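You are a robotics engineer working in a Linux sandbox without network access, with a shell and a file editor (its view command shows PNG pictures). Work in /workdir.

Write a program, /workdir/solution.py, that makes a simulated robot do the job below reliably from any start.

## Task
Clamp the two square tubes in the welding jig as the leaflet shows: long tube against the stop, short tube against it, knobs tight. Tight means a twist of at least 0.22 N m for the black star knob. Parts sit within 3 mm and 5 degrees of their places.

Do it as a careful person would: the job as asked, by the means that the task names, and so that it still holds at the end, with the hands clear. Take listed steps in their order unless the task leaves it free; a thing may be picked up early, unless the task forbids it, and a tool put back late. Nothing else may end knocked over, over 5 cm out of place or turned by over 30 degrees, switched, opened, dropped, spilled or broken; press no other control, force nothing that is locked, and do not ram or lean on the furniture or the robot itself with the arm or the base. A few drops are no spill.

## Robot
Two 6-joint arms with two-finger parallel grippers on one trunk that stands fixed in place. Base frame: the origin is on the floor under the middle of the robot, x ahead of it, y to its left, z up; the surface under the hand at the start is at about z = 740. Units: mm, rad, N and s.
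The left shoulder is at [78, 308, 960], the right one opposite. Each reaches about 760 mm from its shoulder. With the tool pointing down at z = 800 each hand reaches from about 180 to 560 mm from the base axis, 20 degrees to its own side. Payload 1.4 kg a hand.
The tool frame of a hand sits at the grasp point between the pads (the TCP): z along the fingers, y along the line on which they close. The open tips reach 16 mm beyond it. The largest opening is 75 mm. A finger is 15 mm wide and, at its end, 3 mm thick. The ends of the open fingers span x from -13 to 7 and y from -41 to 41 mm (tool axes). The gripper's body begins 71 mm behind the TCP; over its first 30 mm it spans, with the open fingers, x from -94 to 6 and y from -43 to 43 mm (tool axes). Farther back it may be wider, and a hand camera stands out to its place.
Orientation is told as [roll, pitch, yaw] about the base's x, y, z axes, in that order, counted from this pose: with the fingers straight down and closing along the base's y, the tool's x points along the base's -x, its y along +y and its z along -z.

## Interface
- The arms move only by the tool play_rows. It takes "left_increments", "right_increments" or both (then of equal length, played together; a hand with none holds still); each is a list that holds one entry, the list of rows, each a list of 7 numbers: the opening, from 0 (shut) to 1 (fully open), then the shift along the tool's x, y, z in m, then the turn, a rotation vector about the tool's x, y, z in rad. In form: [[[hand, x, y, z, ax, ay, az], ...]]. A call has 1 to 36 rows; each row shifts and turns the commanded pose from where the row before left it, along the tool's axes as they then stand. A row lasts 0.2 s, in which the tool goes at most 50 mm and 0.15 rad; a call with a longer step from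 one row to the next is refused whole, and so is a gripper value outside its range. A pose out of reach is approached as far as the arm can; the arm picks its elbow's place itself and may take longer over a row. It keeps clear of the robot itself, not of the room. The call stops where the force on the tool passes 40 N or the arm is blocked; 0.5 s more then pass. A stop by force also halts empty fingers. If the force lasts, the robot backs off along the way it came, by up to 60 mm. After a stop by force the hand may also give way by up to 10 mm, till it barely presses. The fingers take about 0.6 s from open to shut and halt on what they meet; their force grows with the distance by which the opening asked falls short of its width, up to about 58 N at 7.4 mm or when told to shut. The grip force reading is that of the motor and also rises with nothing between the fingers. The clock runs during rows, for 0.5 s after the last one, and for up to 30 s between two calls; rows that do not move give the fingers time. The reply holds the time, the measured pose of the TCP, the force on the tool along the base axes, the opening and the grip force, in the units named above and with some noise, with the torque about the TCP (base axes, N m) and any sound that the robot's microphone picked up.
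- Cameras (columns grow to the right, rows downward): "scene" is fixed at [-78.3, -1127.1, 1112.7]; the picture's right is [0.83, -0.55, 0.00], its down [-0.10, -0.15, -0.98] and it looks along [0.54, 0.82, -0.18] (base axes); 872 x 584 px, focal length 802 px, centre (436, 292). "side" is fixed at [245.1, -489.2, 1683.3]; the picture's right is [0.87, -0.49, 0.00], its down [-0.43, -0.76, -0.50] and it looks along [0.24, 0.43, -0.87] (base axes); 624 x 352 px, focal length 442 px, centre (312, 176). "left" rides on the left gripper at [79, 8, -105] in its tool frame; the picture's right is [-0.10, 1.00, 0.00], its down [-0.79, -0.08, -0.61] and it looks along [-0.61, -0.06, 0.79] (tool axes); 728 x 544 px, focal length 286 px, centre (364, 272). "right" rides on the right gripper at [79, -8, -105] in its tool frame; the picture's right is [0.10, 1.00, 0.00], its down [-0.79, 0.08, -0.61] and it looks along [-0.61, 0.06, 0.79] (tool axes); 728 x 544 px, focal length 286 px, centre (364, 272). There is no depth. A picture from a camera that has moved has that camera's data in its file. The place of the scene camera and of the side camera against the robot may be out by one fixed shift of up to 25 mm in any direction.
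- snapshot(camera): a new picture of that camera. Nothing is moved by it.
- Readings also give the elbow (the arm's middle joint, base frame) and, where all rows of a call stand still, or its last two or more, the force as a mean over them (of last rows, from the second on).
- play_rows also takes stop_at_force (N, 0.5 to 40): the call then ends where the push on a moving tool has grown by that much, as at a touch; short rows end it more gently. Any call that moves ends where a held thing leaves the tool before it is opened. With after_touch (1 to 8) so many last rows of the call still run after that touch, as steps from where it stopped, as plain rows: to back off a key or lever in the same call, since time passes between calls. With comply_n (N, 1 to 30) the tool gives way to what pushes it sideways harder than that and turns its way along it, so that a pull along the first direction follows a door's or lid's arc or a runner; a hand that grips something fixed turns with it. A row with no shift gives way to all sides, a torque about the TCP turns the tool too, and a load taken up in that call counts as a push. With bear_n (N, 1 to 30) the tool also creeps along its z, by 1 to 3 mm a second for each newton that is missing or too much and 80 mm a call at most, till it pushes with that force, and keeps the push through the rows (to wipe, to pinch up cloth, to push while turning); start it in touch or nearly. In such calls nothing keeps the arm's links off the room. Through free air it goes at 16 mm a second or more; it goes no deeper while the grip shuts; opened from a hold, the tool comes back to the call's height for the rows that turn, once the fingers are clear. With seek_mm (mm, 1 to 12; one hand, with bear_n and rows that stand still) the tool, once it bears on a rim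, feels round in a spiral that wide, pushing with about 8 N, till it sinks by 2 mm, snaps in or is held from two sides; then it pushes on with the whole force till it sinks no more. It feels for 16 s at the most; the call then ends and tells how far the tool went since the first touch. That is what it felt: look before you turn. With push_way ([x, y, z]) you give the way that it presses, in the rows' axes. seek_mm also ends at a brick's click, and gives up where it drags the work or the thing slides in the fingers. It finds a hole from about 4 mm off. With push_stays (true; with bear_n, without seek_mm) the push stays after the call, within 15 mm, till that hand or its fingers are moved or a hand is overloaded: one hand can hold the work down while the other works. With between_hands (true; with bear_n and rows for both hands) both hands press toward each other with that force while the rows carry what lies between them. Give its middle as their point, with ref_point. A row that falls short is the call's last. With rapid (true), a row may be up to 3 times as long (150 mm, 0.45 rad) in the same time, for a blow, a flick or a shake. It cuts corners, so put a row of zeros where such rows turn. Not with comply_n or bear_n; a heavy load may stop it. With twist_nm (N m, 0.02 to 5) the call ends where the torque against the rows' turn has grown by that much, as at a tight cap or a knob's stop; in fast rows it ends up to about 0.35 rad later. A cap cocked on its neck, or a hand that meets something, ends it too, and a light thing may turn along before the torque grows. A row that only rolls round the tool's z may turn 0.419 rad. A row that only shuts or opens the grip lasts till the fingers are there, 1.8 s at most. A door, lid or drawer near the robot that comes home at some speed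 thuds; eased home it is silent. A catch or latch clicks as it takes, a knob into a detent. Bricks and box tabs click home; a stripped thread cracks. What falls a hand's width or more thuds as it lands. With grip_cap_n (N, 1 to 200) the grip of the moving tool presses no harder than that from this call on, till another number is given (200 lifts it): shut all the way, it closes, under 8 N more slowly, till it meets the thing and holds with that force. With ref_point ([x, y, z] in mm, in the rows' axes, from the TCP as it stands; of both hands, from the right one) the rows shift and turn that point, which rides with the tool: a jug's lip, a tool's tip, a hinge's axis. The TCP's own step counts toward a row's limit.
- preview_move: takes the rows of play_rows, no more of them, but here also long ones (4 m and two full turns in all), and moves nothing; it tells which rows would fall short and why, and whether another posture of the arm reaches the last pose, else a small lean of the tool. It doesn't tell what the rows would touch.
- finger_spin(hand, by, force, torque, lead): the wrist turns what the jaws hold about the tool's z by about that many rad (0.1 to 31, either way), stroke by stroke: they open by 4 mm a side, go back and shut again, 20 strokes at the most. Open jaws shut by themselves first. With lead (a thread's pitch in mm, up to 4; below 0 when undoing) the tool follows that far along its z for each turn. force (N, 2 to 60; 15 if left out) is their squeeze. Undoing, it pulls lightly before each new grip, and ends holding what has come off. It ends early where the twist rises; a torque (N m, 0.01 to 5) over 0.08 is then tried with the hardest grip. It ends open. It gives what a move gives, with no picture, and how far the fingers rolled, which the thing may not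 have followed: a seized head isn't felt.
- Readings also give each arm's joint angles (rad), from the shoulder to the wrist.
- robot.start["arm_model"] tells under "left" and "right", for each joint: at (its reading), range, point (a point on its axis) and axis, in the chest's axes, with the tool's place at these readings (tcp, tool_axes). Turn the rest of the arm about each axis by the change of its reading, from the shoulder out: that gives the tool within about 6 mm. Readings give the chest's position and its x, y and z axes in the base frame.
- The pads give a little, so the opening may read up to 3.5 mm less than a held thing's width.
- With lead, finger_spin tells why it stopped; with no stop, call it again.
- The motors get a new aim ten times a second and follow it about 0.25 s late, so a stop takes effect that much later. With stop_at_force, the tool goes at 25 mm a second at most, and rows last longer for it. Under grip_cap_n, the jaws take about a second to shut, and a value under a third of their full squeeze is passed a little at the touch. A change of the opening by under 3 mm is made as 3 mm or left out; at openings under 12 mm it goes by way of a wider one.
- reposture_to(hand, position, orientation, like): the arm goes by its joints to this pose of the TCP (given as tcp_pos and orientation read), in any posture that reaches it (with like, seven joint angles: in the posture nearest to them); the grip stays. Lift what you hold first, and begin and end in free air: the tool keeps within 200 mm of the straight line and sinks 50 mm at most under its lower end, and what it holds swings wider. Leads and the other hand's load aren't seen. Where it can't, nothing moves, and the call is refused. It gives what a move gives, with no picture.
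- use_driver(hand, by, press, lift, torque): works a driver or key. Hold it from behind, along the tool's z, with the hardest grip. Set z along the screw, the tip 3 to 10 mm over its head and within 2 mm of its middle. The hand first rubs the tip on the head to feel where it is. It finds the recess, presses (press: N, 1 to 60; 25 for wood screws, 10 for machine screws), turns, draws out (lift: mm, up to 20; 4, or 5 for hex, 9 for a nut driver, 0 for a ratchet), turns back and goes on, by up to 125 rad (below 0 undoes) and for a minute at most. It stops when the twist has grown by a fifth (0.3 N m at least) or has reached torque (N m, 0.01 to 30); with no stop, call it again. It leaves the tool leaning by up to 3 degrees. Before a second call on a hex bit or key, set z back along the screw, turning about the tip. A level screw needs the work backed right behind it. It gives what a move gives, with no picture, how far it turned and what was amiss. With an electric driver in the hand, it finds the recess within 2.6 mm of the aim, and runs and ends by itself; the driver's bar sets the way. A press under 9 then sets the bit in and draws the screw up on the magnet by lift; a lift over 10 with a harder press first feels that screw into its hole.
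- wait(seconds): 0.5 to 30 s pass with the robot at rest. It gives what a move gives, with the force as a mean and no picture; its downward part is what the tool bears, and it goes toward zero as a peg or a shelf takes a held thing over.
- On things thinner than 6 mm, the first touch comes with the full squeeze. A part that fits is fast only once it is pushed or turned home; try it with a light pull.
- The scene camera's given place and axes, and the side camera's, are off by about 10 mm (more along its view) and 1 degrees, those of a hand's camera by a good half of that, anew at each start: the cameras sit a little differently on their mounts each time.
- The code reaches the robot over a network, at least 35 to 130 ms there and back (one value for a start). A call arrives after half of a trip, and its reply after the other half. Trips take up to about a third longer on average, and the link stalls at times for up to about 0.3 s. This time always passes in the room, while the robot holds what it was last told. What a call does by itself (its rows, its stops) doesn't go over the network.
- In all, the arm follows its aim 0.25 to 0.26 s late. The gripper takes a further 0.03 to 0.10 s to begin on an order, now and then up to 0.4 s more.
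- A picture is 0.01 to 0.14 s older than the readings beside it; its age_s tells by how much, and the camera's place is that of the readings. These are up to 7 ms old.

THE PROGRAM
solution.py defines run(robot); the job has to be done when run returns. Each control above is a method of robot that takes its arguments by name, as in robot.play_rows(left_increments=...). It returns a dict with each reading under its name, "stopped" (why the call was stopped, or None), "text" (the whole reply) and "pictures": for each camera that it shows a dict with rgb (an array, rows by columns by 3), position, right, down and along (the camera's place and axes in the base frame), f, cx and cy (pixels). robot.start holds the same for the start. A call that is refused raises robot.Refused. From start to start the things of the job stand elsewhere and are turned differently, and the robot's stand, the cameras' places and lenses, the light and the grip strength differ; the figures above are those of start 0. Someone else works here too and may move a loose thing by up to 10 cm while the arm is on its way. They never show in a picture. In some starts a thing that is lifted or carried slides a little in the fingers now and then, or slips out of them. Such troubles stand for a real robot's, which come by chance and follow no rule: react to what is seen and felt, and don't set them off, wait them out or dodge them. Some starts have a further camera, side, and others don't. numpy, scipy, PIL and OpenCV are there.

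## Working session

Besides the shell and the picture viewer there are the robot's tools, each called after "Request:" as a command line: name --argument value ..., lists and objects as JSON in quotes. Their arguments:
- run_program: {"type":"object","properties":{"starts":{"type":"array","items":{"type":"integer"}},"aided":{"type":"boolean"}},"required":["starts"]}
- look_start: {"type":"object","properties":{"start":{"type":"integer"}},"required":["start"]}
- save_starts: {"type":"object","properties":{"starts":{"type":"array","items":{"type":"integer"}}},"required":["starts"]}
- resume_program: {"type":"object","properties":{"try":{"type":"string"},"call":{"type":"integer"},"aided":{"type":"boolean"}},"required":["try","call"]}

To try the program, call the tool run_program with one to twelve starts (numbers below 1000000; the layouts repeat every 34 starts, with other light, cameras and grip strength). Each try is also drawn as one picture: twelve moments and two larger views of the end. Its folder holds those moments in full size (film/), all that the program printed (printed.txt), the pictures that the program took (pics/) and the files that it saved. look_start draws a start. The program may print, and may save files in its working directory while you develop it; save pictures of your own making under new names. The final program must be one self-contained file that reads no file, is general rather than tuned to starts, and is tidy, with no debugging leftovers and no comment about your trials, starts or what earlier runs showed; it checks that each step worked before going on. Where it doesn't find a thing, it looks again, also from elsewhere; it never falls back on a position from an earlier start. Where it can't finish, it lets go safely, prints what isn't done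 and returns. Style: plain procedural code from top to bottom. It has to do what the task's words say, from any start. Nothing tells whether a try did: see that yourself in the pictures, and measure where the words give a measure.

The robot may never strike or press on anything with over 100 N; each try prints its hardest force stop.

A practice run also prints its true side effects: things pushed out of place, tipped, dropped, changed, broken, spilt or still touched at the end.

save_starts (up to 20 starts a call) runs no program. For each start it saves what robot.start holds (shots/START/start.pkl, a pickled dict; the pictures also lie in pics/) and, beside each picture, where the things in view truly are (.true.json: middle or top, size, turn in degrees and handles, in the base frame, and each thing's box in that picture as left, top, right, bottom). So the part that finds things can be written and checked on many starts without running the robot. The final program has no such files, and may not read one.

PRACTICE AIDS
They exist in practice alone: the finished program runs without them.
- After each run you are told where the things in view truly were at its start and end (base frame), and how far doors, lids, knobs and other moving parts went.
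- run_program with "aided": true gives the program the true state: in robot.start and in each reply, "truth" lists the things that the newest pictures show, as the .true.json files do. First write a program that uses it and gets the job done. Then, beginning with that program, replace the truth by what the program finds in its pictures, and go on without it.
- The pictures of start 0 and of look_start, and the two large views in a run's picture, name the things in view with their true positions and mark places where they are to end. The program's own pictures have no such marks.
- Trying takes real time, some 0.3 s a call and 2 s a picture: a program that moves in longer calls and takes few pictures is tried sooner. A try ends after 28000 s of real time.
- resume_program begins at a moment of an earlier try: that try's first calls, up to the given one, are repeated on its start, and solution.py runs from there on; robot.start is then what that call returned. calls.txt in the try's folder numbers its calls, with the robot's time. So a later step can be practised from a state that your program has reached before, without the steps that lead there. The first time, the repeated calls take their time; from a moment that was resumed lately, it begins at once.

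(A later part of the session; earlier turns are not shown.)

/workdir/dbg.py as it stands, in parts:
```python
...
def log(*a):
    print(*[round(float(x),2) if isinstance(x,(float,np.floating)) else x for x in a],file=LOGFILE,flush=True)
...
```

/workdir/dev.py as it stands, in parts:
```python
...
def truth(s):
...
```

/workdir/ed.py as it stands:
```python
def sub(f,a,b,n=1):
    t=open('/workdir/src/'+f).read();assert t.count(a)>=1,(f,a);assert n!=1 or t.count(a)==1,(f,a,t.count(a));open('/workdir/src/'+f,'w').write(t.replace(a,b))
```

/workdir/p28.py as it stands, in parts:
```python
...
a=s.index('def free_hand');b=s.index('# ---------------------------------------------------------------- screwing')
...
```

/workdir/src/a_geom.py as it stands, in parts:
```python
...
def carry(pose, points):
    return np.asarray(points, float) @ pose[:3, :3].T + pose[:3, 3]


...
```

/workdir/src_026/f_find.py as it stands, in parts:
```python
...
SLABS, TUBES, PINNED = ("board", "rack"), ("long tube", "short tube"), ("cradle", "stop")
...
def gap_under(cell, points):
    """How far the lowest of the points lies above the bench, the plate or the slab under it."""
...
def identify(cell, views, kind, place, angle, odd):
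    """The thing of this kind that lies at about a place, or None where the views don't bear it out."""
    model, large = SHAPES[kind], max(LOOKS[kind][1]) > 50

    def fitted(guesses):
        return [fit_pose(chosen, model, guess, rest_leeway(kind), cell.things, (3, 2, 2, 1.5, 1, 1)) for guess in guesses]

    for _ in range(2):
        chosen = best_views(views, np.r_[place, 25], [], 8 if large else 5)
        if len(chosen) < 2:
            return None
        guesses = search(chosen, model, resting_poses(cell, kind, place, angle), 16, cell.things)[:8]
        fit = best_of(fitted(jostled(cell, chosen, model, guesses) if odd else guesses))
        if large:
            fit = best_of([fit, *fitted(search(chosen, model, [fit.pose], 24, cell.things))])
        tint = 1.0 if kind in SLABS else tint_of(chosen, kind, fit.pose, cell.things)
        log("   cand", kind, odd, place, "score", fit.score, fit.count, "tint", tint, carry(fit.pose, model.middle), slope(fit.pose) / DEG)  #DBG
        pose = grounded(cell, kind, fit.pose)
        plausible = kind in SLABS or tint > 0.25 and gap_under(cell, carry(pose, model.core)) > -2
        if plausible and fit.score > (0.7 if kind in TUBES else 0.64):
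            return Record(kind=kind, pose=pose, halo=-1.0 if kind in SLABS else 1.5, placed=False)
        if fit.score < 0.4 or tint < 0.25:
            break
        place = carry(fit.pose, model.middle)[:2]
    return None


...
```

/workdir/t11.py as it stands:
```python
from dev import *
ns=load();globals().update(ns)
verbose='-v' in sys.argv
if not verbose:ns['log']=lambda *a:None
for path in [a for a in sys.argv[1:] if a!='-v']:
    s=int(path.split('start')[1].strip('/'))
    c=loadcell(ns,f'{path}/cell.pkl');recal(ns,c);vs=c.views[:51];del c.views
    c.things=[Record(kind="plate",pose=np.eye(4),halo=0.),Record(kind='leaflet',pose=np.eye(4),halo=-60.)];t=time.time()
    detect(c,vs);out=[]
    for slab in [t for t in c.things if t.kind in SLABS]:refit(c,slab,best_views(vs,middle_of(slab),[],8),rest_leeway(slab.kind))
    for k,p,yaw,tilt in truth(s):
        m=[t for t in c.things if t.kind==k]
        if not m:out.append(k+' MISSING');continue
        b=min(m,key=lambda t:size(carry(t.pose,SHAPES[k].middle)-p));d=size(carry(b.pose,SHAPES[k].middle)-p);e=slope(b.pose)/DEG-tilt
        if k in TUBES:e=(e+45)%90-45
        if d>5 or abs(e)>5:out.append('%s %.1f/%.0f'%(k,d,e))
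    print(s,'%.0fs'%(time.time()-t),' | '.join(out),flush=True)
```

```bash
cd /workdir && cat src/h_act.py
```

```text
# ---------------------------------------------------------------- keeping track of the things

SURVEY = [(-150, 200), (-150, 400), (10, 410), (170, 400), (170, 220), (10, 240)]


def others_than(cell, thing):
    return [other for other in cell.things if other is not thing and all(other is not arm.held for arm in cell.arms)]


def middle_of(thing):
    return carry(thing.pose, SHAPES[thing.kind].middle)


def refit(cell, thing, views, prior):
    """Bring a thing's pose up to date. Tells whether the views show it about where it was."""
    model, others = SHAPES[thing.kind], others_than(cell, thing)
    fit, *moved = [fit_pose(views, model, guess, prior, others, slack=0.5 * (len(views) > 1))
                   for guess in [thing.pose, *search(views, model, [thing.pose], 14, others)]]
    fit = best_of([fit] + [other for other in moved if merit(other) > merit(fit) + 0.04])
    log("  refit", thing.kind, fit.score, fit.count, difference(fit.pose, thing.pose, model.middle) * [1, 1, 1, 57, 57, 57])  #DBG
    there, along = fit.score > 0.55 and fit.count > 20, fit.pose[:3, 0]
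    ends_unseen = thing.kind in TUBES and not is_fixed(fit, along, 2)
    if ends_unseen:
        fit.pose = shifted(fit.pose, along * (along @ (thing.pose - fit.pose)[:3, 3]))
    if there:
        thing.pose = grounded(cell, thing.kind, fit.pose)
    return there and not ends_unseen


def look_over(cell, arm, places, count, near=260):
    take_turn(cell, arm)
    return [view for x, y in places for view in look_at(cell, arm, np.array([x, y, BENCH]), near, near + 60, count)]


def look_for(cell, kind):
    """Search for a missing thing: around where it was last, farther around, and then all over the bench."""
    place, anywhere = cell.last_seen.get(kind, np.zeros(3)), np.array(SURVEY + [(0, 70), (-160, 40), (150, 70)])
    arms = sorted(cell.arms, key=lambda arm: size(carry(arm.base, shoulder(arm.hand))[:2] - place[:2]))
    rounds = [([(arm, anywhere * [1, SIDE[arm.hand]], 3, 230) for arm in arms], 1000)]
    if kind in cell.last_seen:
        rounds[:0] = [([(arms[0], [place[:2]], 4, 200)], 150), ([(arms[0], circle(100, 0, place, 5)[:, :2], 2, 220)], 260)]
    views = []
    for tours, reach in rounds:
        if missing(cell, kind):
            cell.ground = STUD_TOP
            views += [view for tour in tours for view in look_over(cell, *tour)]
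            cell.ground = BENCH
            review(cell, views, place, reach)


def review(cell, views, place, reach):
    """Check the loose things within reach of a place against new views, and add those that turn up."""
    gone = []
    for thing in cell.things:
        chosen = best_views(views, middle_of(thing), [], 5)
        if not thing.placed and size((middle_of(thing) - place)[:2]) < reach and len(chosen) > 2:
            gone += [] if refit(cell, thing, chosen, rest_leeway(thing.kind)) else [thing]
    cell.things = [thing for thing in cell.things if thing not in gone]
    cell.last_seen.update({thing.kind: middle_of(thing) for thing in gone})
    detect(cell, views, np.maximum(place[:2] - reach, WORK_LOW), np.minimum(place[:2] + reach, WORK_HIGH))
    cell.things += [thing for thing in gone if thing.kind in SLABS and missing(cell, thing.kind)]


def forget(cell, thing):
    """Strike a thing off the list, so that it is looked for again."""
    cell.things.remove(thing)
    cell.last_seen[thing.kind] = middle_of(thing)


def lose(cell, thing, why):
    forget(cell, thing)
    raise Trouble("the %s %s" % (thing.kind, why))


def plate_in(cell, view):
    """Where this view shows the plate; this takes up what the calibration leaves."""
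    plate = cell.things[0]
    for prior in (leeway(1, 0.2), leeway(3, 0.8)):
        fit = fit_pose([view], SHAPES["plate"], plate.pose, prior, others_than(cell, plate), slack=0)
        if fit.score > 0.6:
            break
    log("  plate", fit.score, fit.count, difference(fit.pose, plate.pose, np.zeros(3)) * [1, 1, 1, 57, 57, 57])  #DBG
    return fit.pose if fit.score > 0.5 else plate.pose


# ---------------------------------------------------------------- holding

def miss(arm, tool):
    return difference(tool_of(arm), tool, np.zeros(3))


def settle(arm, tool, within):
    for _ in range(4):
        glide(arm, tool)
        if size(miss(arm, tool)[:3]) < within:
            break


def backed_off(tool, distance):
    """The tool's pose farther up, in the plane of the fingers."""
    return shifted(tool, distance * unit(Z - tool[2, 1] * tool[:3, 1]))


def check_held(cell, arm):
    """Make sure that the held thing is still between the fingers."""
    thing = arm.held
    thing.pose = tool_of(arm) @ arm.grip
    if arm.width < 0.5 * arm.held_width:
        arm.held = None
        lose(cell, thing, "slipped out of the fingers")


def slips_of(model, pose, tool, hanging):
    """Poses that a held thing may have slipped into, each with the widths of the search for its edges."""
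    across, along = tool[:3, 1], pose[:3, model.longest]
    along = along - (along @ across) * across
    changes = [(-sink * Z, swing, (4, 3, 2, 1.5, 1, 1)) for sink in ((0, 4, 8, 12) if hanging else (0,))
               for swing in (0, 10, -10, 22, -22, 36, -36)]
    if model.radius > 50:
        changes += [(slide * along, swing, (12, 8, 6, 4, 3, 2, 1.5, 1, 1)) for slide in range(-40, 41, 8) for swing in (0, 6, -6)]
    return [(nudged(pose, np.r_[shift, swing * DEG * across], carry(tool, PADS)), spreads) for shift, swing, spreads in changes]


def measure_grip(cell, arm, view, level=None):
    """Measure how the held thing sits between the fingers. With a level, it rests at that height."""
    check_held(cell, arm)
    model, tool, guess = SHAPES[arm.held.kind], view.tool, view.tool @ arm.grip
    lever, view.held = carry(tool, PADS) - carry(guess, model.middle), []
    if level is None:
        prior = leeway((1.5, 0.4, 1.5), (1, 6, 1.5), tool[:3, :3], lever)
    else:
        guess = shifted(guess, (level - guess[2, 3]) * Z)
        prior = leeway((1.5, 0.4, 1.5), (1, 3, 1.5), tool[:3, :3], lever) + leeway((99, 99, 0.7), 99)
    fit = fit_pose([view], model, guess, prior, slack=0)
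    if merit(fit) < 0.7:
        slipped = [fit_pose([view], model, slip, prior, spreads=spreads, slack=0)
                   for slip, spreads in slips_of(model, guess, tool, level is None)]
        gains = [merit(other) - max(merit(fit) + 0.08, 0.5) - 0.2 * size(difference(other.pose, guess, model.middle)[3:])
                 if is_fixed(other, other.pose[:3, model.longest]) else 0 for other in slipped]
        fit = slipped[np.argmax(gains)] if max(gains) > 0 else fit
    log("  in hand", level, fit.score, fit.count, difference(inverse(tool) @ fit.pose, arm.grip, carry(inverse(arm.grip), 8 * Z)) * [1, 1, 1, 57, 57, 57], "width", arm.width)  #DBG
    if fit.score < 0.3 and fit.count > 30 and level is None:
        raise Trouble("the %s sits oddly in the fingers" % arm.held.kind)
    if fit.score > 0.45:
        arm.grip = inverse(tool) @ fit.pose
    view.held = [Record(kind=arm.held.kind, pose=tool @ arm.grip, halo=1.5)]


def hover_over(cell, arm, thing, offset):
    """Go above a thing that is to be gripped, and measure where it lies. Tells whether it is seen there."""
    travel_above(cell, arm, backed_off(thing.pose @ offset, 40), 10)
    return refit(cell, thing, [look(arm)], leeway((3, 3, 0.7), (2, 2, 4)))


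def pick_up(cell, plan):
    arm, thing = plan.arm, plan.thing
    take_turn(cell, arm)
    offset, arm.opening = inverse(thing.pose) @ plan.tool, FULL_OPENING
    if not hover_over(cell, arm, thing, offset):
        if not refit(cell, thing, look_at(cell, arm, middle_of(thing), 180, 230, 3), rest_leeway(thing.kind)):
            lose(cell, thing, "is no longer where it was")
        hover_over(cell, arm, thing, offset)
    tool = thing.pose @ offset
    askew = min((inverse(offset) @ likeness for likeness, _ in likenesses(thing.kind)), key=lambda grip: size(grip - plan.grip))
    slant = size(difference(askew, plan.grip, np.zeros(3))[3:])
    opening = arm.opening = plan.width + 15 * slant + 2 * FINGER_ROOM
    glide(arm, backed_off(tool, 30))
    settle(arm, tool, 2)
    log("  at grip", miss(arm, tool) * [1, 1, 1, 57, 57, 57], arm.force, "slant", slant / DEG)  #DBG
    if size(miss(arm, tool)[:3]) < 5:
        if slant > 0.2:
            glide(arm, backed_off(tool, -16 * slant), 0.07, free=False)
        set_fingers(arm, 0)
    log("  closed", miss(arm, tool) * [1, 1, 1, 57, 57, 57], arm.width, arm.force, arm.reply[arm.hand + "_finger_force"])  #DBG
    if not plan.width - 5 < arm.width < plan.width + 4 + 15 * slant:
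        set_fingers(arm, opening)
        glide(arm, backed_off(tool, 45))
        lose(cell, thing, "was not gripped as meant")
    astray = difference(inverse(tool_of(arm)) @ tool, np.eye(4), np.zeros(3))
    arm.held, arm.held_width = thing, plan.width
    arm.grip = nudged(plan.grip, astray * [1, 0, 1, 0, 1, 0], np.zeros(3))
    rise = sunk(height_map(cell, 4, [thing]), thing.kind, thing.pose[None])[0]
    glide(arm, shifted(tool_of(arm), (rise + 20) * Z), 0.2)
    check_held(cell, arm)
    if slant > 0.05 and arm.width > plan.width + 1 and thing.kind != "knob":
        arm.grip, arm.held_width = askew, round(arm.width)
        raise Trouble("the %s is held askew" % thing.kind)


def let_go(arm):
    """Ease off, open the fingers and draw them back."""
    tool = tool_of(arm)
    glide(arm, tool, free=False)
    set_fingers(arm, arm.held_width + 2 * FINGER_ROOM)
    thing, arm.held = arm.held, None
    thing.pose = tool @ arm.grip
    if thing.kind == "bridge":
        tool = tool @ frame(-30 * Z)
        glide(arm, tool, 0.3)
    glide(arm, backed_off(tool, 45), 0.3)


def advance(arm, tool, way, start, end):
    """Move the tool by stages along a way through a pose till it is held up. Tells how far it got."""
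    for stage in np.linspace(start, end, int(np.ceil((end - start) / 5)) + 1):
        glide(arm, shifted(tool, stage * way), 0.07, free=False)
        got = miss(arm, tool)[:3] @ way
        log("    stage", stage, miss(arm, tool) * [1, 1, 1, 57, 57, 57], arm.force)  #DBG
        if stage - got > 5.5:
            break
    return got


def has_room(cell, arm, tool):
    """Whether the hand can take this pose, give or take a little."""
    joints, reachable = eased(arm, tool[None])
    lean = size(difference(true_tool(arm, joints[0]), tool, np.zeros(3))[3:])
    gap = clearance(height_map(cell, 2, [arm.held]), tool[None], hand_points(arm.held_width))[0]
    return reachable[0] and lean < 4 * DEG and gap > -3


def seat(cell, arm, target, depth):
    """Lower the held thing into its place by light taps, with a new look and aim after each."""
    left = np.inf
    for tap in range(20):
        view = look(arm)
        measure_grip(cell, arm, view)
        place = plate_in(cell, view) @ target
        log("  seen at", left, difference(view.tool @ arm.grip, place, np.zeros(3)) * [1, 1, 1, 57, 57, 57])  #DBG
        if left < depth - 2 and (view.tool @ arm.grip - place)[2, 3] < depth - 4.5:
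            return
        if not has_room(cell, arm, target @ inverse(arm.grip)):
            raise Trouble("the %s has shifted in the fingers" % arm.held.kind)
        if left < depth + 4:
            measure_grip(cell, arm, view, place[2, 3] + depth - 0.5)
            log("  touch off", difference(view.tool @ arm.grip, place, np.zeros(3)) * [1, 1, 1, 57, 57, 57])  #DBG
        spiral = turn(Z, 2.4 * tap) @ X * 0.6 * max(tap - 3, 0) ** 0.5
        tool = shifted(place @ inverse(arm.grip), spiral)
        for height in (13, 9, 5):
            glide(arm, shifted(tool, (depth + height) * Z), 0.2)
        left = -advance(arm, tool, -Z, 7 - depth, 12)
        check_held(cell, arm)
        if left < depth - 5:
            log("  seated after", tap + 1, left)  #DBG
            return
        if left >= depth + 4:
            glide(arm, shifted(tool_of(arm), 10 * Z), 0.2)
    raise Trouble("the %s doesn't go into its place" % arm.held.kind)


def set_down(cell, arm, tool):
    """Put the held thing down on the level or into a hole, to be taken with another grip."""
    thing, target = arm.held, tool @ arm.grip
    in_hole = thing.kind in PINNED and np.linalg.norm(HOLES - target[:3, 3], axis=1).min() < 1
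    travel_above(cell, arm, tool, 25 + PIN * in_hole)
    if in_hole:
        seat(cell, arm, target, PIN)
    else:
        with contextlib.suppress(Trouble):
            measure_grip(cell, arm, look(arm))
        advance(arm, target @ inverse(arm.grip), -Z, -3, 12)
    let_go(arm)
    thing.pose = target


def shove(cell, tube, goal):
    """Slide a tube along its cradles with the shut fingers, till it touches."""
    plan = plan_shove(cell, tube, goal)
    log("shove", plan.arm.hand, plan.cost, plan.touch[:3, 2], plan.touch[:3, 1])  #DBG
    if not np.isfinite(plan.cost):
        raise Trouble("no hand can push the %s home" % tube.kind)
    arm = plan.arm
    take_turn(cell, arm)
    arm.opening = 0
    travel_above(cell, arm, plan.start, 30)
    settle(arm, plan.start, 2)
    glide(arm, shifted(plan.touch, 16 * goal[:3, 0]), 0.07, free=False)
    log("  shoved", miss(arm, plan.touch) * [1, 1, 1, 57, 57, 57], arm.force)  #DBG
    gap = -miss(arm, plan.touch)[:3] @ goal[:3, 0]
    glide(arm, plan.start, 0.2)
    arm.opening, tube.pose = FULL_OPENING, shifted(goal, -max(gap, 0) * goal[:3, 0])
    glide(arm, shifted(plan.start, 30 * Z))
    if gap > 4:
        raise Trouble("the %s doesn't slide home" % tube.kind)


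def put_aside(cell, arm, rests=None):
    """Set the held thing down at a handy free place, if there is one."""
    thing = arm.held
    grip = Record(tools=inverse(arm.grip)[None], widths=np.array([arm.held_width]), drawbacks=np.zeros(1))
    stations, drawbacks = way_stations(cell, thing, 400, rests)
    costs, tools = grip_costs(arm, height_map(cell, 4, [thing]), thing.kind, stations, grip, likenesses(thing.kind))
    costs = costs[:, 0] + np.where(drawbacks > 0, drawbacks, 5)
    if np.isfinite(costs.min()):
        with contextlib.suppress(Trouble):
            glide(arm, shifted(tool_of(arm), 30 * Z))
            set_down(cell, arm, tools[costs.argmin(), 0].astype(float))


def free_hand(cell, arm):
    """Open the fingers. What they hold is set down first: flat, else as it hangs, else right below."""
    if arm.held:
        put_aside(cell, arm)
    thing = arm.held
    if arm.held:
        put_aside(cell, arm, [(tool_of(arm) @ arm.grip)[:3, :3]])
    if arm.held:
        advance(arm, tool_of(arm), -Z, 5, tool_of(arm)[2, 3] - BENCH)
        let_go(arm)
    if thing in cell.things:
        forget(cell, thing)
    if arm.opening == 0:
        set_fingers(arm, arm.width + 2 * FINGER_ROOM)


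# ---------------------------------------------------------------- screwing

THREAD_LENGTH, THREAD_PITCH = 7.3, 1.25
KNOB_WIDTH = 35.4
TIGHT = 0.48


def turn_knob(arm, poses, start, end):
    """One stroke; where the knob resists, on by small steps. Tells whether it has become tight."""
    angle = start
    while angle < end - 1:
        if follow(arm, eased(arm, poses(np.r_[np.arange(angle + 10, end, 10), end]))[0], 0.65, free=False, twist_nm=0.3):
            return False
        angle = max(angle + 1, angle - miss(arm, poses([angle])[0])[5] / DEG)
        twists = [0.0]
        while angle < end + 6 and (len(twists) < 5 or max(twists[-2:]) > 0.12):
            angle += 3
            follow(arm, eased(arm, poses([angle]))[0], free=False)
            twists.append(arm.reply[arm.hand + "_ft_torque"][2])
            log("    twist", angle, twists[-1], miss(arm, poses([angle])[0]) * [1, 1, 1, 57, 57, 57], arm.reply["stopped"], [line for line in arm.reply["text"].split("\n") if "sound" in line or "crack" in line])  #DBG
            if np.mean(twists[-2:]) > TIGHT:
                return True
    return False


def screw_down(cell, knob, goal):
    """Turn a knob that sits on its stud, stroke by stroke, till it is tight."""
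    plan = plan_strokes(cell, knob, goal)
    log("strokes", plan.arm.hand, plan.cost, plan.start, plan.end, "tilt", np.arcsin(plan.tool[2, :2]) / DEG, plan.tool[:3, 3])  #DBG
    if not np.isfinite(plan.cost):
        raise Trouble("no hand can turn the knob")
    arm, height = plan.arm, np.clip(knob.pose[2, 3] - goal[2, 3], 0, THREAD_LENGTH)

    def poses(angles, rise=0):
        return shifted(goal, (max(height, 0) + rise) * Z) @ frames(np.zeros(3), spins(2, -np.array(angles) * DEG)) @ plan.tool

    take_turn(cell, arm)
    arm.opening = KNOB_WIDTH + 2 * FINGER_ROOM
    travel_above(cell, arm, poses([plan.start])[0], 35)
    goal = plate_in(cell, look(arm)) @ goal
    settle(arm, poses([plan.start])[0], 2)
    tight = False
    while not tight and height > -THREAD_LENGTH:
        set_fingers(arm, 0)
        if not 26 < arm.width < KNOB_WIDTH + 2:
            break
        tight = turn_knob(arm, functools.partial(poses, rise=-2 * (height > 4)), plan.start, plan.end)
        log("  stroke", height, arm.width, miss(arm, poses([plan.end])[0]) * [1, 1, 1, 57, 57, 57], arm.force, arm.reply[arm.hand + "_ft_torque"])  #DBG
        height -= THREAD_PITCH * (plan.end - plan.start) / 360
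        if not tight:
            set_fingers(arm, KNOB_WIDTH + 2 * FINGER_ROOM)
            follow(arm, eased(arm, poses(np.arange(plan.end, plan.start - 1, -10)))[0])
    arm.held, arm.held_width, arm.grip = knob, KNOB_WIDTH, inverse(plan.tool)
    let_go(arm)
    return tight
```

```bash
cd /workdir && cat > t46.py <<'EOF'
from dev import *
import glob,re
rows=[]
for p in sorted(glob.glob('runs/02[568]_start*/log.txt')):
    s=int(p.split('start')[1].split('/')[0])
    tr=truth(s%34)
    for l in open(p):
        if l.startswith('== checkpoint'):break
        if l.startswith('   cand'):
            m=re.match(r'\s+cand (.*?) (True|False) \[.*?\] score (\S+) (\d+) tint (\S+) \[(.*?)\] (\S+)',l)
            kind=m[1];pos=np.array(m[6].split(),float)
            d=min([np.linalg.norm(pos-q) for k,q,*_ in tr if k==kind] or [999])
            rows.append((kind,s,m[2],float(m[3]),int(m[4]),float(m[5]),d))
for kind in ['knob','cradle','stop','long tube','short tube','bridge']:
    t=[r for r in rows if r[0]==kind and r[-1]<6];f=[r for r in rows if r[0]==kind and r[-1]>=6]
    print(kind,len(t),len(f))
    print('  true low score',[(r[1],r[3],r[4],r[5],round(r[6])) for r in sorted(t,key=lambda r:r[3])[:5]])
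    print('  true low tint',[(r[1],r[3],r[4],r[5],round(r[6])) for r in sorted(t,key=lambda r:r[5])[:4]])
    print('  true low count',[(r[1],r[3],r[4],r[5],round(r[6])) for r in sorted(t,key=lambda r:r[4])[:3]])
    print('  false high',[(r[1],r[3],r[4],r[5],round(r[6])) for r in sorted(f,key=lambda r:-r[3])[:10]])
EOF
python3 t46.py
```

```text
Traceback (most recent call last):
  File "/workdir/t46.py", line 11, in <module>
    kind=m[1];pos=np.array(m[6].split(),float)
         ~^^^
TypeError: 'NoneType' object is not subscriptable
```

```bash
cd /workdir && grep -h cand runs/025_start6/log.txt | head -3; grep -h cand runs/026_start7/log.txt | head -3; grep -h cand runs/028_start21/log.txt | head -3; cat dev.py
```

```text
   cand board [ -37.5 -302.5] score 0.88 643 tint 1.0 [ -38.9  -303.48  -17.64] 0.04
   cand rack [-20. 260.] score 0.95 538 tint 1.0 [-20.31 260.59 -16.83] 0.09
   cand bridge [ -47.5 -297.5] score 0.92 1516 tint 1.26 [ -47.17 -303.82   11.27] 0.21
   cand board False [ -25. -300.] score 0.71 625 tint 1.0 [ -27.42 -300.35  -17.22] 0.08
   cand rack False [-20. 260.] score 0.95 643 tint 1.0 [-20.61 260.17 -16.86] 0.22
   cand bridge False [ -47.5 -300. ] score 0.88 1499 tint 1.7 [ -47.41 -299.63   12.16] 0.04
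   cand board False [ -30. -295.] score 0.85 570 tint 1.0 [ -28.99 -296.32  -17.65] 0.27
   cand rack False [-20. 260.] score 0.96 598 tint 1.0 [-20.19 258.75 -17.22] 0.19
   cand bridge False [ -50. -295.] score 0.92 1775 tint 1.47 [ -49.02 -296.68   11.88] 0.12
import glob,pickle,sys,os
def load(names=None):
    ns={'OFFLINE':1}
    for f in sorted(glob.glob('/workdir/src/*.py')):
        if names is None or os.path.basename(f)[0] in names: exec(compile(open(f).read(),f,'exec'),ns)
    exec(open('/workdir/dbg.py').read(),ns)
    return ns
def overlay(ns,view,items,half=None,centre=None,k=4,gamma=.7,others=()):
    import numpy as np,cv2
    im=np.clip(255*(np.maximum(view.image[...,::-1],0)/255.)**gamma,0,255).astype(np.uint8)
    o=np.zeros(2)
    if half:
        c=ns['project'](view,np.array([centre]))[0][0].round().astype(int);c=np.clip(c,-half,[728+half,544+half]);o=c-half
        im=cv2.warpAffine(im,np.float32([[1,0,-o[0]],[0,1,-o[1]]]),(2*half,2*half))
    im=cv2.resize(im,None,fx=k,fy=k,interpolation=cv2.INTER_CUBIC)
    for model,pose in items:
        e=ns['visible_edges'](view,model,pose,others)
        for u in ns['project'](view,ns['carry'](pose,e[:,:3]))[0]:
            cv2.circle(im,tuple((((u-o+.5)*k-.5)*4).round().astype(int).tolist()),4 if k>=2 else 2,(0,255,0),-1,cv2.LINE_AA,2)
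    return im

def loadcell(ns,path,views=None):
    views=path.endswith('cell.pkl') if views is None else views
    import numpy as np,cv2
    R=ns['Record'];d=pickle.load(open(path,'rb'))
    cell=R(arms=[R(hand=a['hand'],base=a['base'],flaws=a['flaws'],sightings=[R(**s) for s in a['sightings']],held=None,width=75,opening=75,sense=np.zeros(6)) for a in d['arms']],things=[R(**t) for t in d['things']],views=[],ground=-26.,working=None,last_seen={},random=np.random.default_rng(0))
    vp=os.path.dirname(path)+'/views.pkl'
    if views and os.path.exists(vp):
        f=open(vp,'rb')
        while f.peek(1):d['views'].append(pickle.load(f))
    for v in d['views']:
        v=dict(v);im=cv2.imdecode(v.pop('jpg'),1);m=cv2.imdecode(v.pop('mask'),0)>0
        v['held']=[R(kind=k,pose=p,halo=1.5) for k,p in v['held']];v['hand']=[R(corners=c,planes=p) for c,p in v.pop('solids')]
        cell.views.append(R(image=im,clear=m,arm=cell.arms[v['h']=='right'],**v))
    return cell
def recal(ns,cell):
    for v in cell.views:
        v.tool=ns['true_tool'](v.arm,v.joints,v.sense);v.camera=v.tool@ns['camera_mount'](v.arm.hand,v.arm.flaws)
def show(v,g=.7):
    import numpy as np
    return np.clip(255*(v.image[...,::-1]/255.)**g,0,255).astype(np.uint8)
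def truth(s):
    import numpy as np
    from truth import things
    T=things(s%34);pl=np.array([t for t in T if 'plate' in t['name']][0]['centre']);pl[2]=766;out=[]
    for t in T:
        n=t['name'];k='long tube' if 'long' in n else 'short tube' if 'short' in n else n.split()[-1]
        if k not in('leaflet','plate') and not any(o[0]==k and np.linalg.norm(o[1]+pl-t['centre'])<6 for o in out):out.append((k,np.array(t['centre'])-pl,t['yaw'],t['tilt']))
    return out
```

```bash
cd /workdir && sed -i 's/runs\/02\[568\]/runs\/02[68]/' t46.py && python3 t46.py
```

```text
Traceback (most recent call last):
  File "/workdir/t46.py", line 11, in <module>
    kind=m[1];pos=np.array(m[6].split(),float)
                  ^^
NameError: name 'np' is not defined. Did you mean: 'p'?
```

```bash
cd /workdir && sed -i 's/^import glob,re/import glob,re,numpy as np/' t46.py && python3 t46.py
```

```text
knob 41 21
  true low score [(14, 0.64, 690, 0.38, 3), (14, 0.65, 678, 0.38, 3), (31, 0.65, 671, 1.01, 1), (7, 0.66, 662, 1.05, 2), (26, 0.69, 642, 1.57, 1)]
  true low tint [(14, 0.64, 690, 0.38, 3), (14, 0.65, 678, 0.38, 3), (16, 0.78, 678, 0.67, 2), (16, 0.79, 670, 0.72, 2)]
  true low count [(25, 0.74, 547, 1.29, 1), (32, 0.7, 561, 1.2, 2), (26, 0.77, 575, 1.18, 1)]
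  false high [(16, 0.45, 267, 0.0, 191), (12, 0.44, 680, 1.06, 7), (16, 0.39, 445, -0.56, 225), (16, 0.38, 524, 1.76, 189), (16, 0.38, 651, 0.46, 451), (32, 0.37, 496, 0.1, 316), (32, 0.37, 367, 0.2, 311), (14, 0.36, 291, 0.0, 89), (14, 0.36, 369, 0.0, 239), (14, 0.34, 222, 0.0, 161)]
cradle 80 0
  true low score [(16, 0.69, 714, 1.12, 2), (16, 0.71, 694, 1.01, 2), (16, 0.72, 1034, 1.01, 2), (16, 0.73, 765, 1.12, 3), (27, 0.73, 952, 1.2, 1)]
  true low tint [(21, 0.78, 1008, 0.85, 2), (21, 0.8, 872, 0.87, 2), (21, 0.86, 780, 0.91, 2), (64, 0.82, 955, 0.91, 2)]
  true low count [(20, 0.83, 618, 1.07, 2), (16, 0.75, 631, 1.08, 1), (7, 0.82, 671, 1.1, 1)]
  false high []
stop 20 0
  true low score [(23, 0.72, 571, 0.91, 1), (18, 0.8, 487, 1.58, 1), (26, 0.81, 479, 1.44, 1), (29, 0.81, 456, 1.4, 1), (16, 0.84, 260, 1.11, 3)]
  true low tint [(23, 0.72, 571, 0.91, 1), (10, 0.87, 574, 0.97, 1), (33, 0.87, 474, 1.06, 1), (14, 0.91, 296, 1.09, 1)]
  true low count [(31, 0.9, 246, 1.22, 2), (16, 0.86, 255, 1.16, 2), (16, 0.84, 260, 1.11, 3)]
  false high []
long tube 20 0
  true low score [(23, 0.78, 1575, 0.7, 1), (64, 0.81, 1880, 1.47, 3), (20, 0.82, 1593, 1.56, 2), (25, 0.82, 1342, 1.5, 1), (21, 0.83, 1909, 0.54, 4)]
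  true low tint [(21, 0.83, 1909, 0.54, 4), (23, 0.78, 1575, 0.7, 1), (21, 0.84, 1606, 0.81, 4), (14, 0.91, 1203, 1.13, 3)]
  true low count [(7, 0.9, 1002, 1.68, 2), (16, 0.89, 1171, 1.34, 2), (14, 0.91, 1203, 1.13, 3)]
  false high []
short tube 20 1
  true low score [(23, 0.73, 848, 1.08, 2), (7, 0.81, 790, 1.68, 2), (33, 0.81, 1097, 1.61, 2), (25, 0.82, 1229, 1.68, 2), (29, 0.82, 1336, 1.6, 1)]
  true low tint [(12, 0.9, 810, 0.92, 1), (19, 0.85, 839, 1.07, 1), (23, 0.73, 848, 1.08, 2), (16, 0.84, 1265, 1.24, 2)]
  true low count [(21, 0.85, 693, 1.45, 1), (10, 0.87, 772, 1.63, 1), (7, 0.81, 790, 1.68, 2)]
  false high [(16, 0.51, 824, 0.0, 110)]
bridge 20 0
  true low score [(18, 0.81, 1847, 1.44, 1), (23, 0.83, 1969, 1.45, 1), (33, 0.83, 1894, 1.42, 1), (25, 0.85, 1697, 1.53, 1), (7, 0.88, 1499, 1.7, 2)]
  true low tint [(12, 0.91, 1936, 0.69, 1), (14, 0.9, 1839, 0.98, 2), (16, 0.9, 1763, 0.99, 1), (16, 0.89, 1759, 1.01, 1)]
  true low count [(7, 0.88, 1499, 1.7, 2), (27, 0.88, 1506, 1.62, 1), (19, 0.92, 1507, 1.43, 1)]
  false high []
```

```bash
cd /workdir && cat > e1.py <<'EOF'
from ed import sub
sub('f_find.py','''        plausible = kind in SLABS or tint > 0.25 and gap_under(cell, carry(pose, model.core)) > -2
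        if plausible and fit.score > (0.7 if kind in TUBES else 0.64):
''','''        plausible = kind in SLABS or tint > 0.15 and gap_under(cell, carry(pose, model.core)) > -2
        if plausible and fit.count > 130 and fit.score > (0.7 if kind in TUBES else 0.64) - 0.05 * odd:
''')
sub('f_find.py','if fit.score < 0.4 or tint < 0.25:','if fit.score < 0.4 or tint < 0.15:')
EOF
python3 e1.py && python3 build.py && (python3 t11.py runs/026_start14 runs/028_start16 & python3 t11.py runs/028_start31 runs/026_start23 ; wait)
```

```text
2065 lines
14 26s 
31 26s 
23 23s 
16 27s 
```

```bash
cd /workdir && awk 'length>120 && !/#DBG/ {print FILENAME": "FNR": "length": "$0}' src/*.py; python3 -m pyflakes --version 2>&1 | head -1; python3 -m pylint --version 2>&1 | head -1
```

```text
src/a_geom.py: 268: 123: SHAPES["cradle"].core = np.array([[x, y, z] for x in (-6, 6) for y, z in ((0, 3), (-16, 6), (16, 6), (-16, 17), (16, 17))])
src/b_arm.py: 12: 124: HAND_HULL = np.vstack([rectangle(-94, 7, -52, 52, -52), rectangle(-94, 7, -52, 52, -101), rectangle(-84, -4, -40, 40, -160),
src/b_arm.py: 13: 122:                        rectangle(73, 97, -20, 20, -101), rectangle(73, 97, -20, 20, -125), rectangle(-8, 6, -40, 40, 16)])
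src/c_fit.py: 120: 125:             moves = {view: change + give @ (pull - weight @ change) - errors[view] for view, (weight, pull) in terms.items()}
src/c_fit.py: 121: 132:         marks = [clarity * np.exp(-0.5 * (offsets - rates @ moves[view]) ** 2) for view, (rates, offsets, clarity) in found.items()]
src/e_move.py: 221: 123:     axes = spins(2, draw(-PI, PI, count)) @ spins(1, draw(-1.1, 0.7, count)) @ spins(0, draw(-0.7, 0.7, count)) @ TOOL_DOWN
src/e_move.py: 279: 125:     fixtures = [Record(kind=kind, pose=np.eye(4), halo=halo, placed=True) for kind, halo in (("plate", 0), ("leaflet", -60))]
src/f_find.py: 34: 125:     middle = [np.take_along_axis(ordered, np.maximum(k, 0)[None, ..., None], 0)[0] for k in ((counts - 1) // 2, counts // 2)]
src/f_find.py: 95: 126:     return [(low + step * np.array([i, j]), angles[responses[:, i, j].argmax()]) for i, j in zip(rows[order], columns[order])]
src/f_find.py: 139: 124:                           key=lambda way: place @ way[:2] - (carry(support.pose, SHAPES[support.kind].corners) @ way).max())
src/f_find.py: 197: 134:         chosen.append(left.pop(np.argmax(np.minimum(novelty + 0.1, 0.7) * np.abs(sights[:, 2]) ** 0.5 / np.sum(sights ** 2, axis=1))))
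src/f_find.py: 210: 124:             on, off = (np.log(sample(view.image, project(view, points)[0][None])[0] + 12) @ weights for points in (on, off))
src/f_find.py: 254: 122:         return [fit_pose(chosen, model, guess, rest_leeway(kind), cell.things, (3, 2, 2, 1.5, 1, 1)) for guess in guesses]
src/f_find.py: 282: 123:         return all(distance_from(thing, place) > 2 for thing in cell.things if thing.kind not in SUPPORTS or kind in SLABS)
src/g_plan.py: 10: 122:            "bridge": [((0, y, 37), X, 22, y / 50) for y in (0, 24)] + [((0, 68.25, 8), Y, 7.5, 8), ((0, 0, 37), Z, 8, 8)]}
src/g_plan.py: 26: 127:     """All grips of a kind: the pinch's number, the tool's pose in the thing's frame, the pinched point, width and drawback."""
src/g_plan.py: 28: 131:     pinches = [(number, point, side * axis, width, drawback) for number, (point, axis, width, drawback) in enumerate(PINCHES[kind])
src/g_plan.py: 32: 125:         for axes in np.c_[np.cross(axis, ahead), axis, ahead] @ spins(1, np.arange(0, 360, 6 if kind in TUBES else 4) * DEG):
src/g_plan.py: 37: 124:                 grips.append((number, tool, (FINGERTIP - depth) * Z, width, drawback + shallow + max(60 - to_lens, 0) / 12))
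src/g_plan.py: 104: 122:         leaned = Record(tools=grips.tools @ leans, widths=grips.widths + abs(degrees) // 4, drawbacks=2 * grips.drawbacks)
src/g_plan.py: 120: 130:         stations = [(spun(Z, angle, hole), 0) for hole in holes for angle in np.arange(0, PI, PI / 6 if kind == "cradle" else PI)]
src/g_plan.py: 147: 132:         halts, stays = map(np.array, zip(*[grip_costs(arm, heights, kind, stations, grips, likenesses(kind)) for arm in cell.arms]))
src/g_plan.py: 153: 125:     plan = Record(thing=thing, arm=cell.arms[hand], cost=totals[hand, grip], direct=direct[hand, grip] <= onward[hand, grip],
src/g_plan.py: 154: 128:                   tool=tools[hand, grip], grip=inverse(grips.tools[grip]), width=grips.widths[grip], number=grips.numbers[grip])
src/h_act.py: 41: 123:         rounds[:0] = [([(arms[0], [place[:2]], 4, 200)], 150), ([(arms[0], circle(100, 0, place, 5)[:, :2], 2, 220)], 260)]
src/h_act.py: 120: 130:         changes += [(slide * along, swing, (12, 8, 6, 4, 3, 2, 1.5, 1, 1)) for slide in range(-40, 41, 8) for swing in (0, 6, -6)]
src/h_act.py: 121: 128:     return [(nudged(pose, np.r_[shift, swing * DEG * across], carry(tool, PADS)), spreads) for shift, swing, spreads in changes]
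src/h_act.py: 138: 121:         gains = [merit(other) - max(merit(fit) + 0.08, 0.5) - 0.2 * size(difference(other.pose, guess, model.middle)[3:])
src/h_act.py: 164: 128:     askew = min((inverse(offset) @ likeness for likeness, _ in likenesses(thing.kind)), key=lambda grip: size(grip - plan.grip))
src/h_act.py: 327: 121:         if follow(arm, eased(arm, poses(np.r_[np.arange(angle + 10, end, 10), end]))[0], 0.65, free=False, twist_nm=0.3):
src/h_act.py: 350: 126:         return shifted(goal, (max(height, 0) + rise) * Z) @ frames(np.zeros(3), spins(2, -np.array(angles) * DEG)) @ plan.tool
src/i_job.py: 41: 122:     plan = min((plan_transfer(cell, thing, entry, failures) for thing in in_the_way or loose), key=lambda plan: plan.cost)
src/i_job.py: 110: 134:     empty = [thing for thing in placed if thing.kind == "cradle" and all(distance_from(tube, middle_of(thing)) > 0 for tube in tubes)]
src/i_job.py: 148: 122:             if not any(thing.placed and thing.kind == kind and np.array_equal(thing.pose, goal) for thing in cell.things)]
python3.13: No module named pyflakes
python3.13: No module named pylint
```

```bash
cd /workdir && cat > lint.py <<'EOF'
import ast,re,glob,collections
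text=''.join(open(f).read() for f in sorted(glob.glob('/workdir/src/*.py')))
text=''.join(l for l in text.splitlines(True) if not l.rstrip().endswith('#DBG'))
tree=ast.parse(text)
loads=collections.Counter(n.id for n in ast.walk(tree) if isinstance(n,ast.Name) and isinstance(n.ctx,ast.Load))
top=set()
for n in tree.body:
    if isinstance(n,(ast.FunctionDef,ast.ClassDef)):top.add(n.name)
    elif isinstance(n,ast.Assign):
        top|={x.id for t in n.targets for x in ast.walk(t) if isinstance(x,ast.Name) and isinstance(x.ctx,ast.Store)}
    elif isinstance(n,(ast.Import,ast.ImportFrom)):top|={(a.asname or a.name) for a in n.names}
print('unused top',[t for t in top if not loads[t]])
import builtins
for f in tree.body:
    if isinstance(f,ast.FunctionDef):
        st={n.id for n in ast.walk(f) if isinstance(n,ast.Name) and isinstance(n.ctx,ast.Store)}|{a.arg for n in ast.walk(f) if isinstance(n,ast.arguments) for a in n.args+([n.kwarg] if n.kwarg else [])}|{n.name for n in ast.walk(f) if isinstance(n,ast.FunctionDef) and n is not f}|{n.name for n in ast.walk(f) if isinstance(n,ast.ExceptHandler) and n.name}
        ld={n.id for n in ast.walk(f) if isinstance(n,ast.Name) and isinstance(n.ctx,ast.Load)}
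        if st-ld-{'_'}:print(f.name,'unused',st-ld-{'_'})
        if ld-st-top-set(dir(builtins)):print(f.name,'undefined',ld-st-top-set(dir(builtins)))
        if st&top:print(f.name,'shadows',st&top)
al={n.attr for n in ast.walk(tree) if isinstance(n,ast.Attribute) and isinstance(n.ctx,ast.Load)}
ast_={n.attr for n in ast.walk(tree) if isinstance(n,ast.Attribute) and isinstance(n.ctx,ast.Store)}|{k.arg for n in ast.walk(tree) if isinstance(n,ast.Call) and getattr(n.func,'id','')=='Record' for k in n.keywords if k.arg}
print('attrs never read',ast_-al)
EOF
python3 lint.py
```

```text
unused top ['run']
lock_on_plate unused {'attempt'}
look_at shadows {'merit'}
attrs never read {'gauge', 'force', 'misfit'}
```

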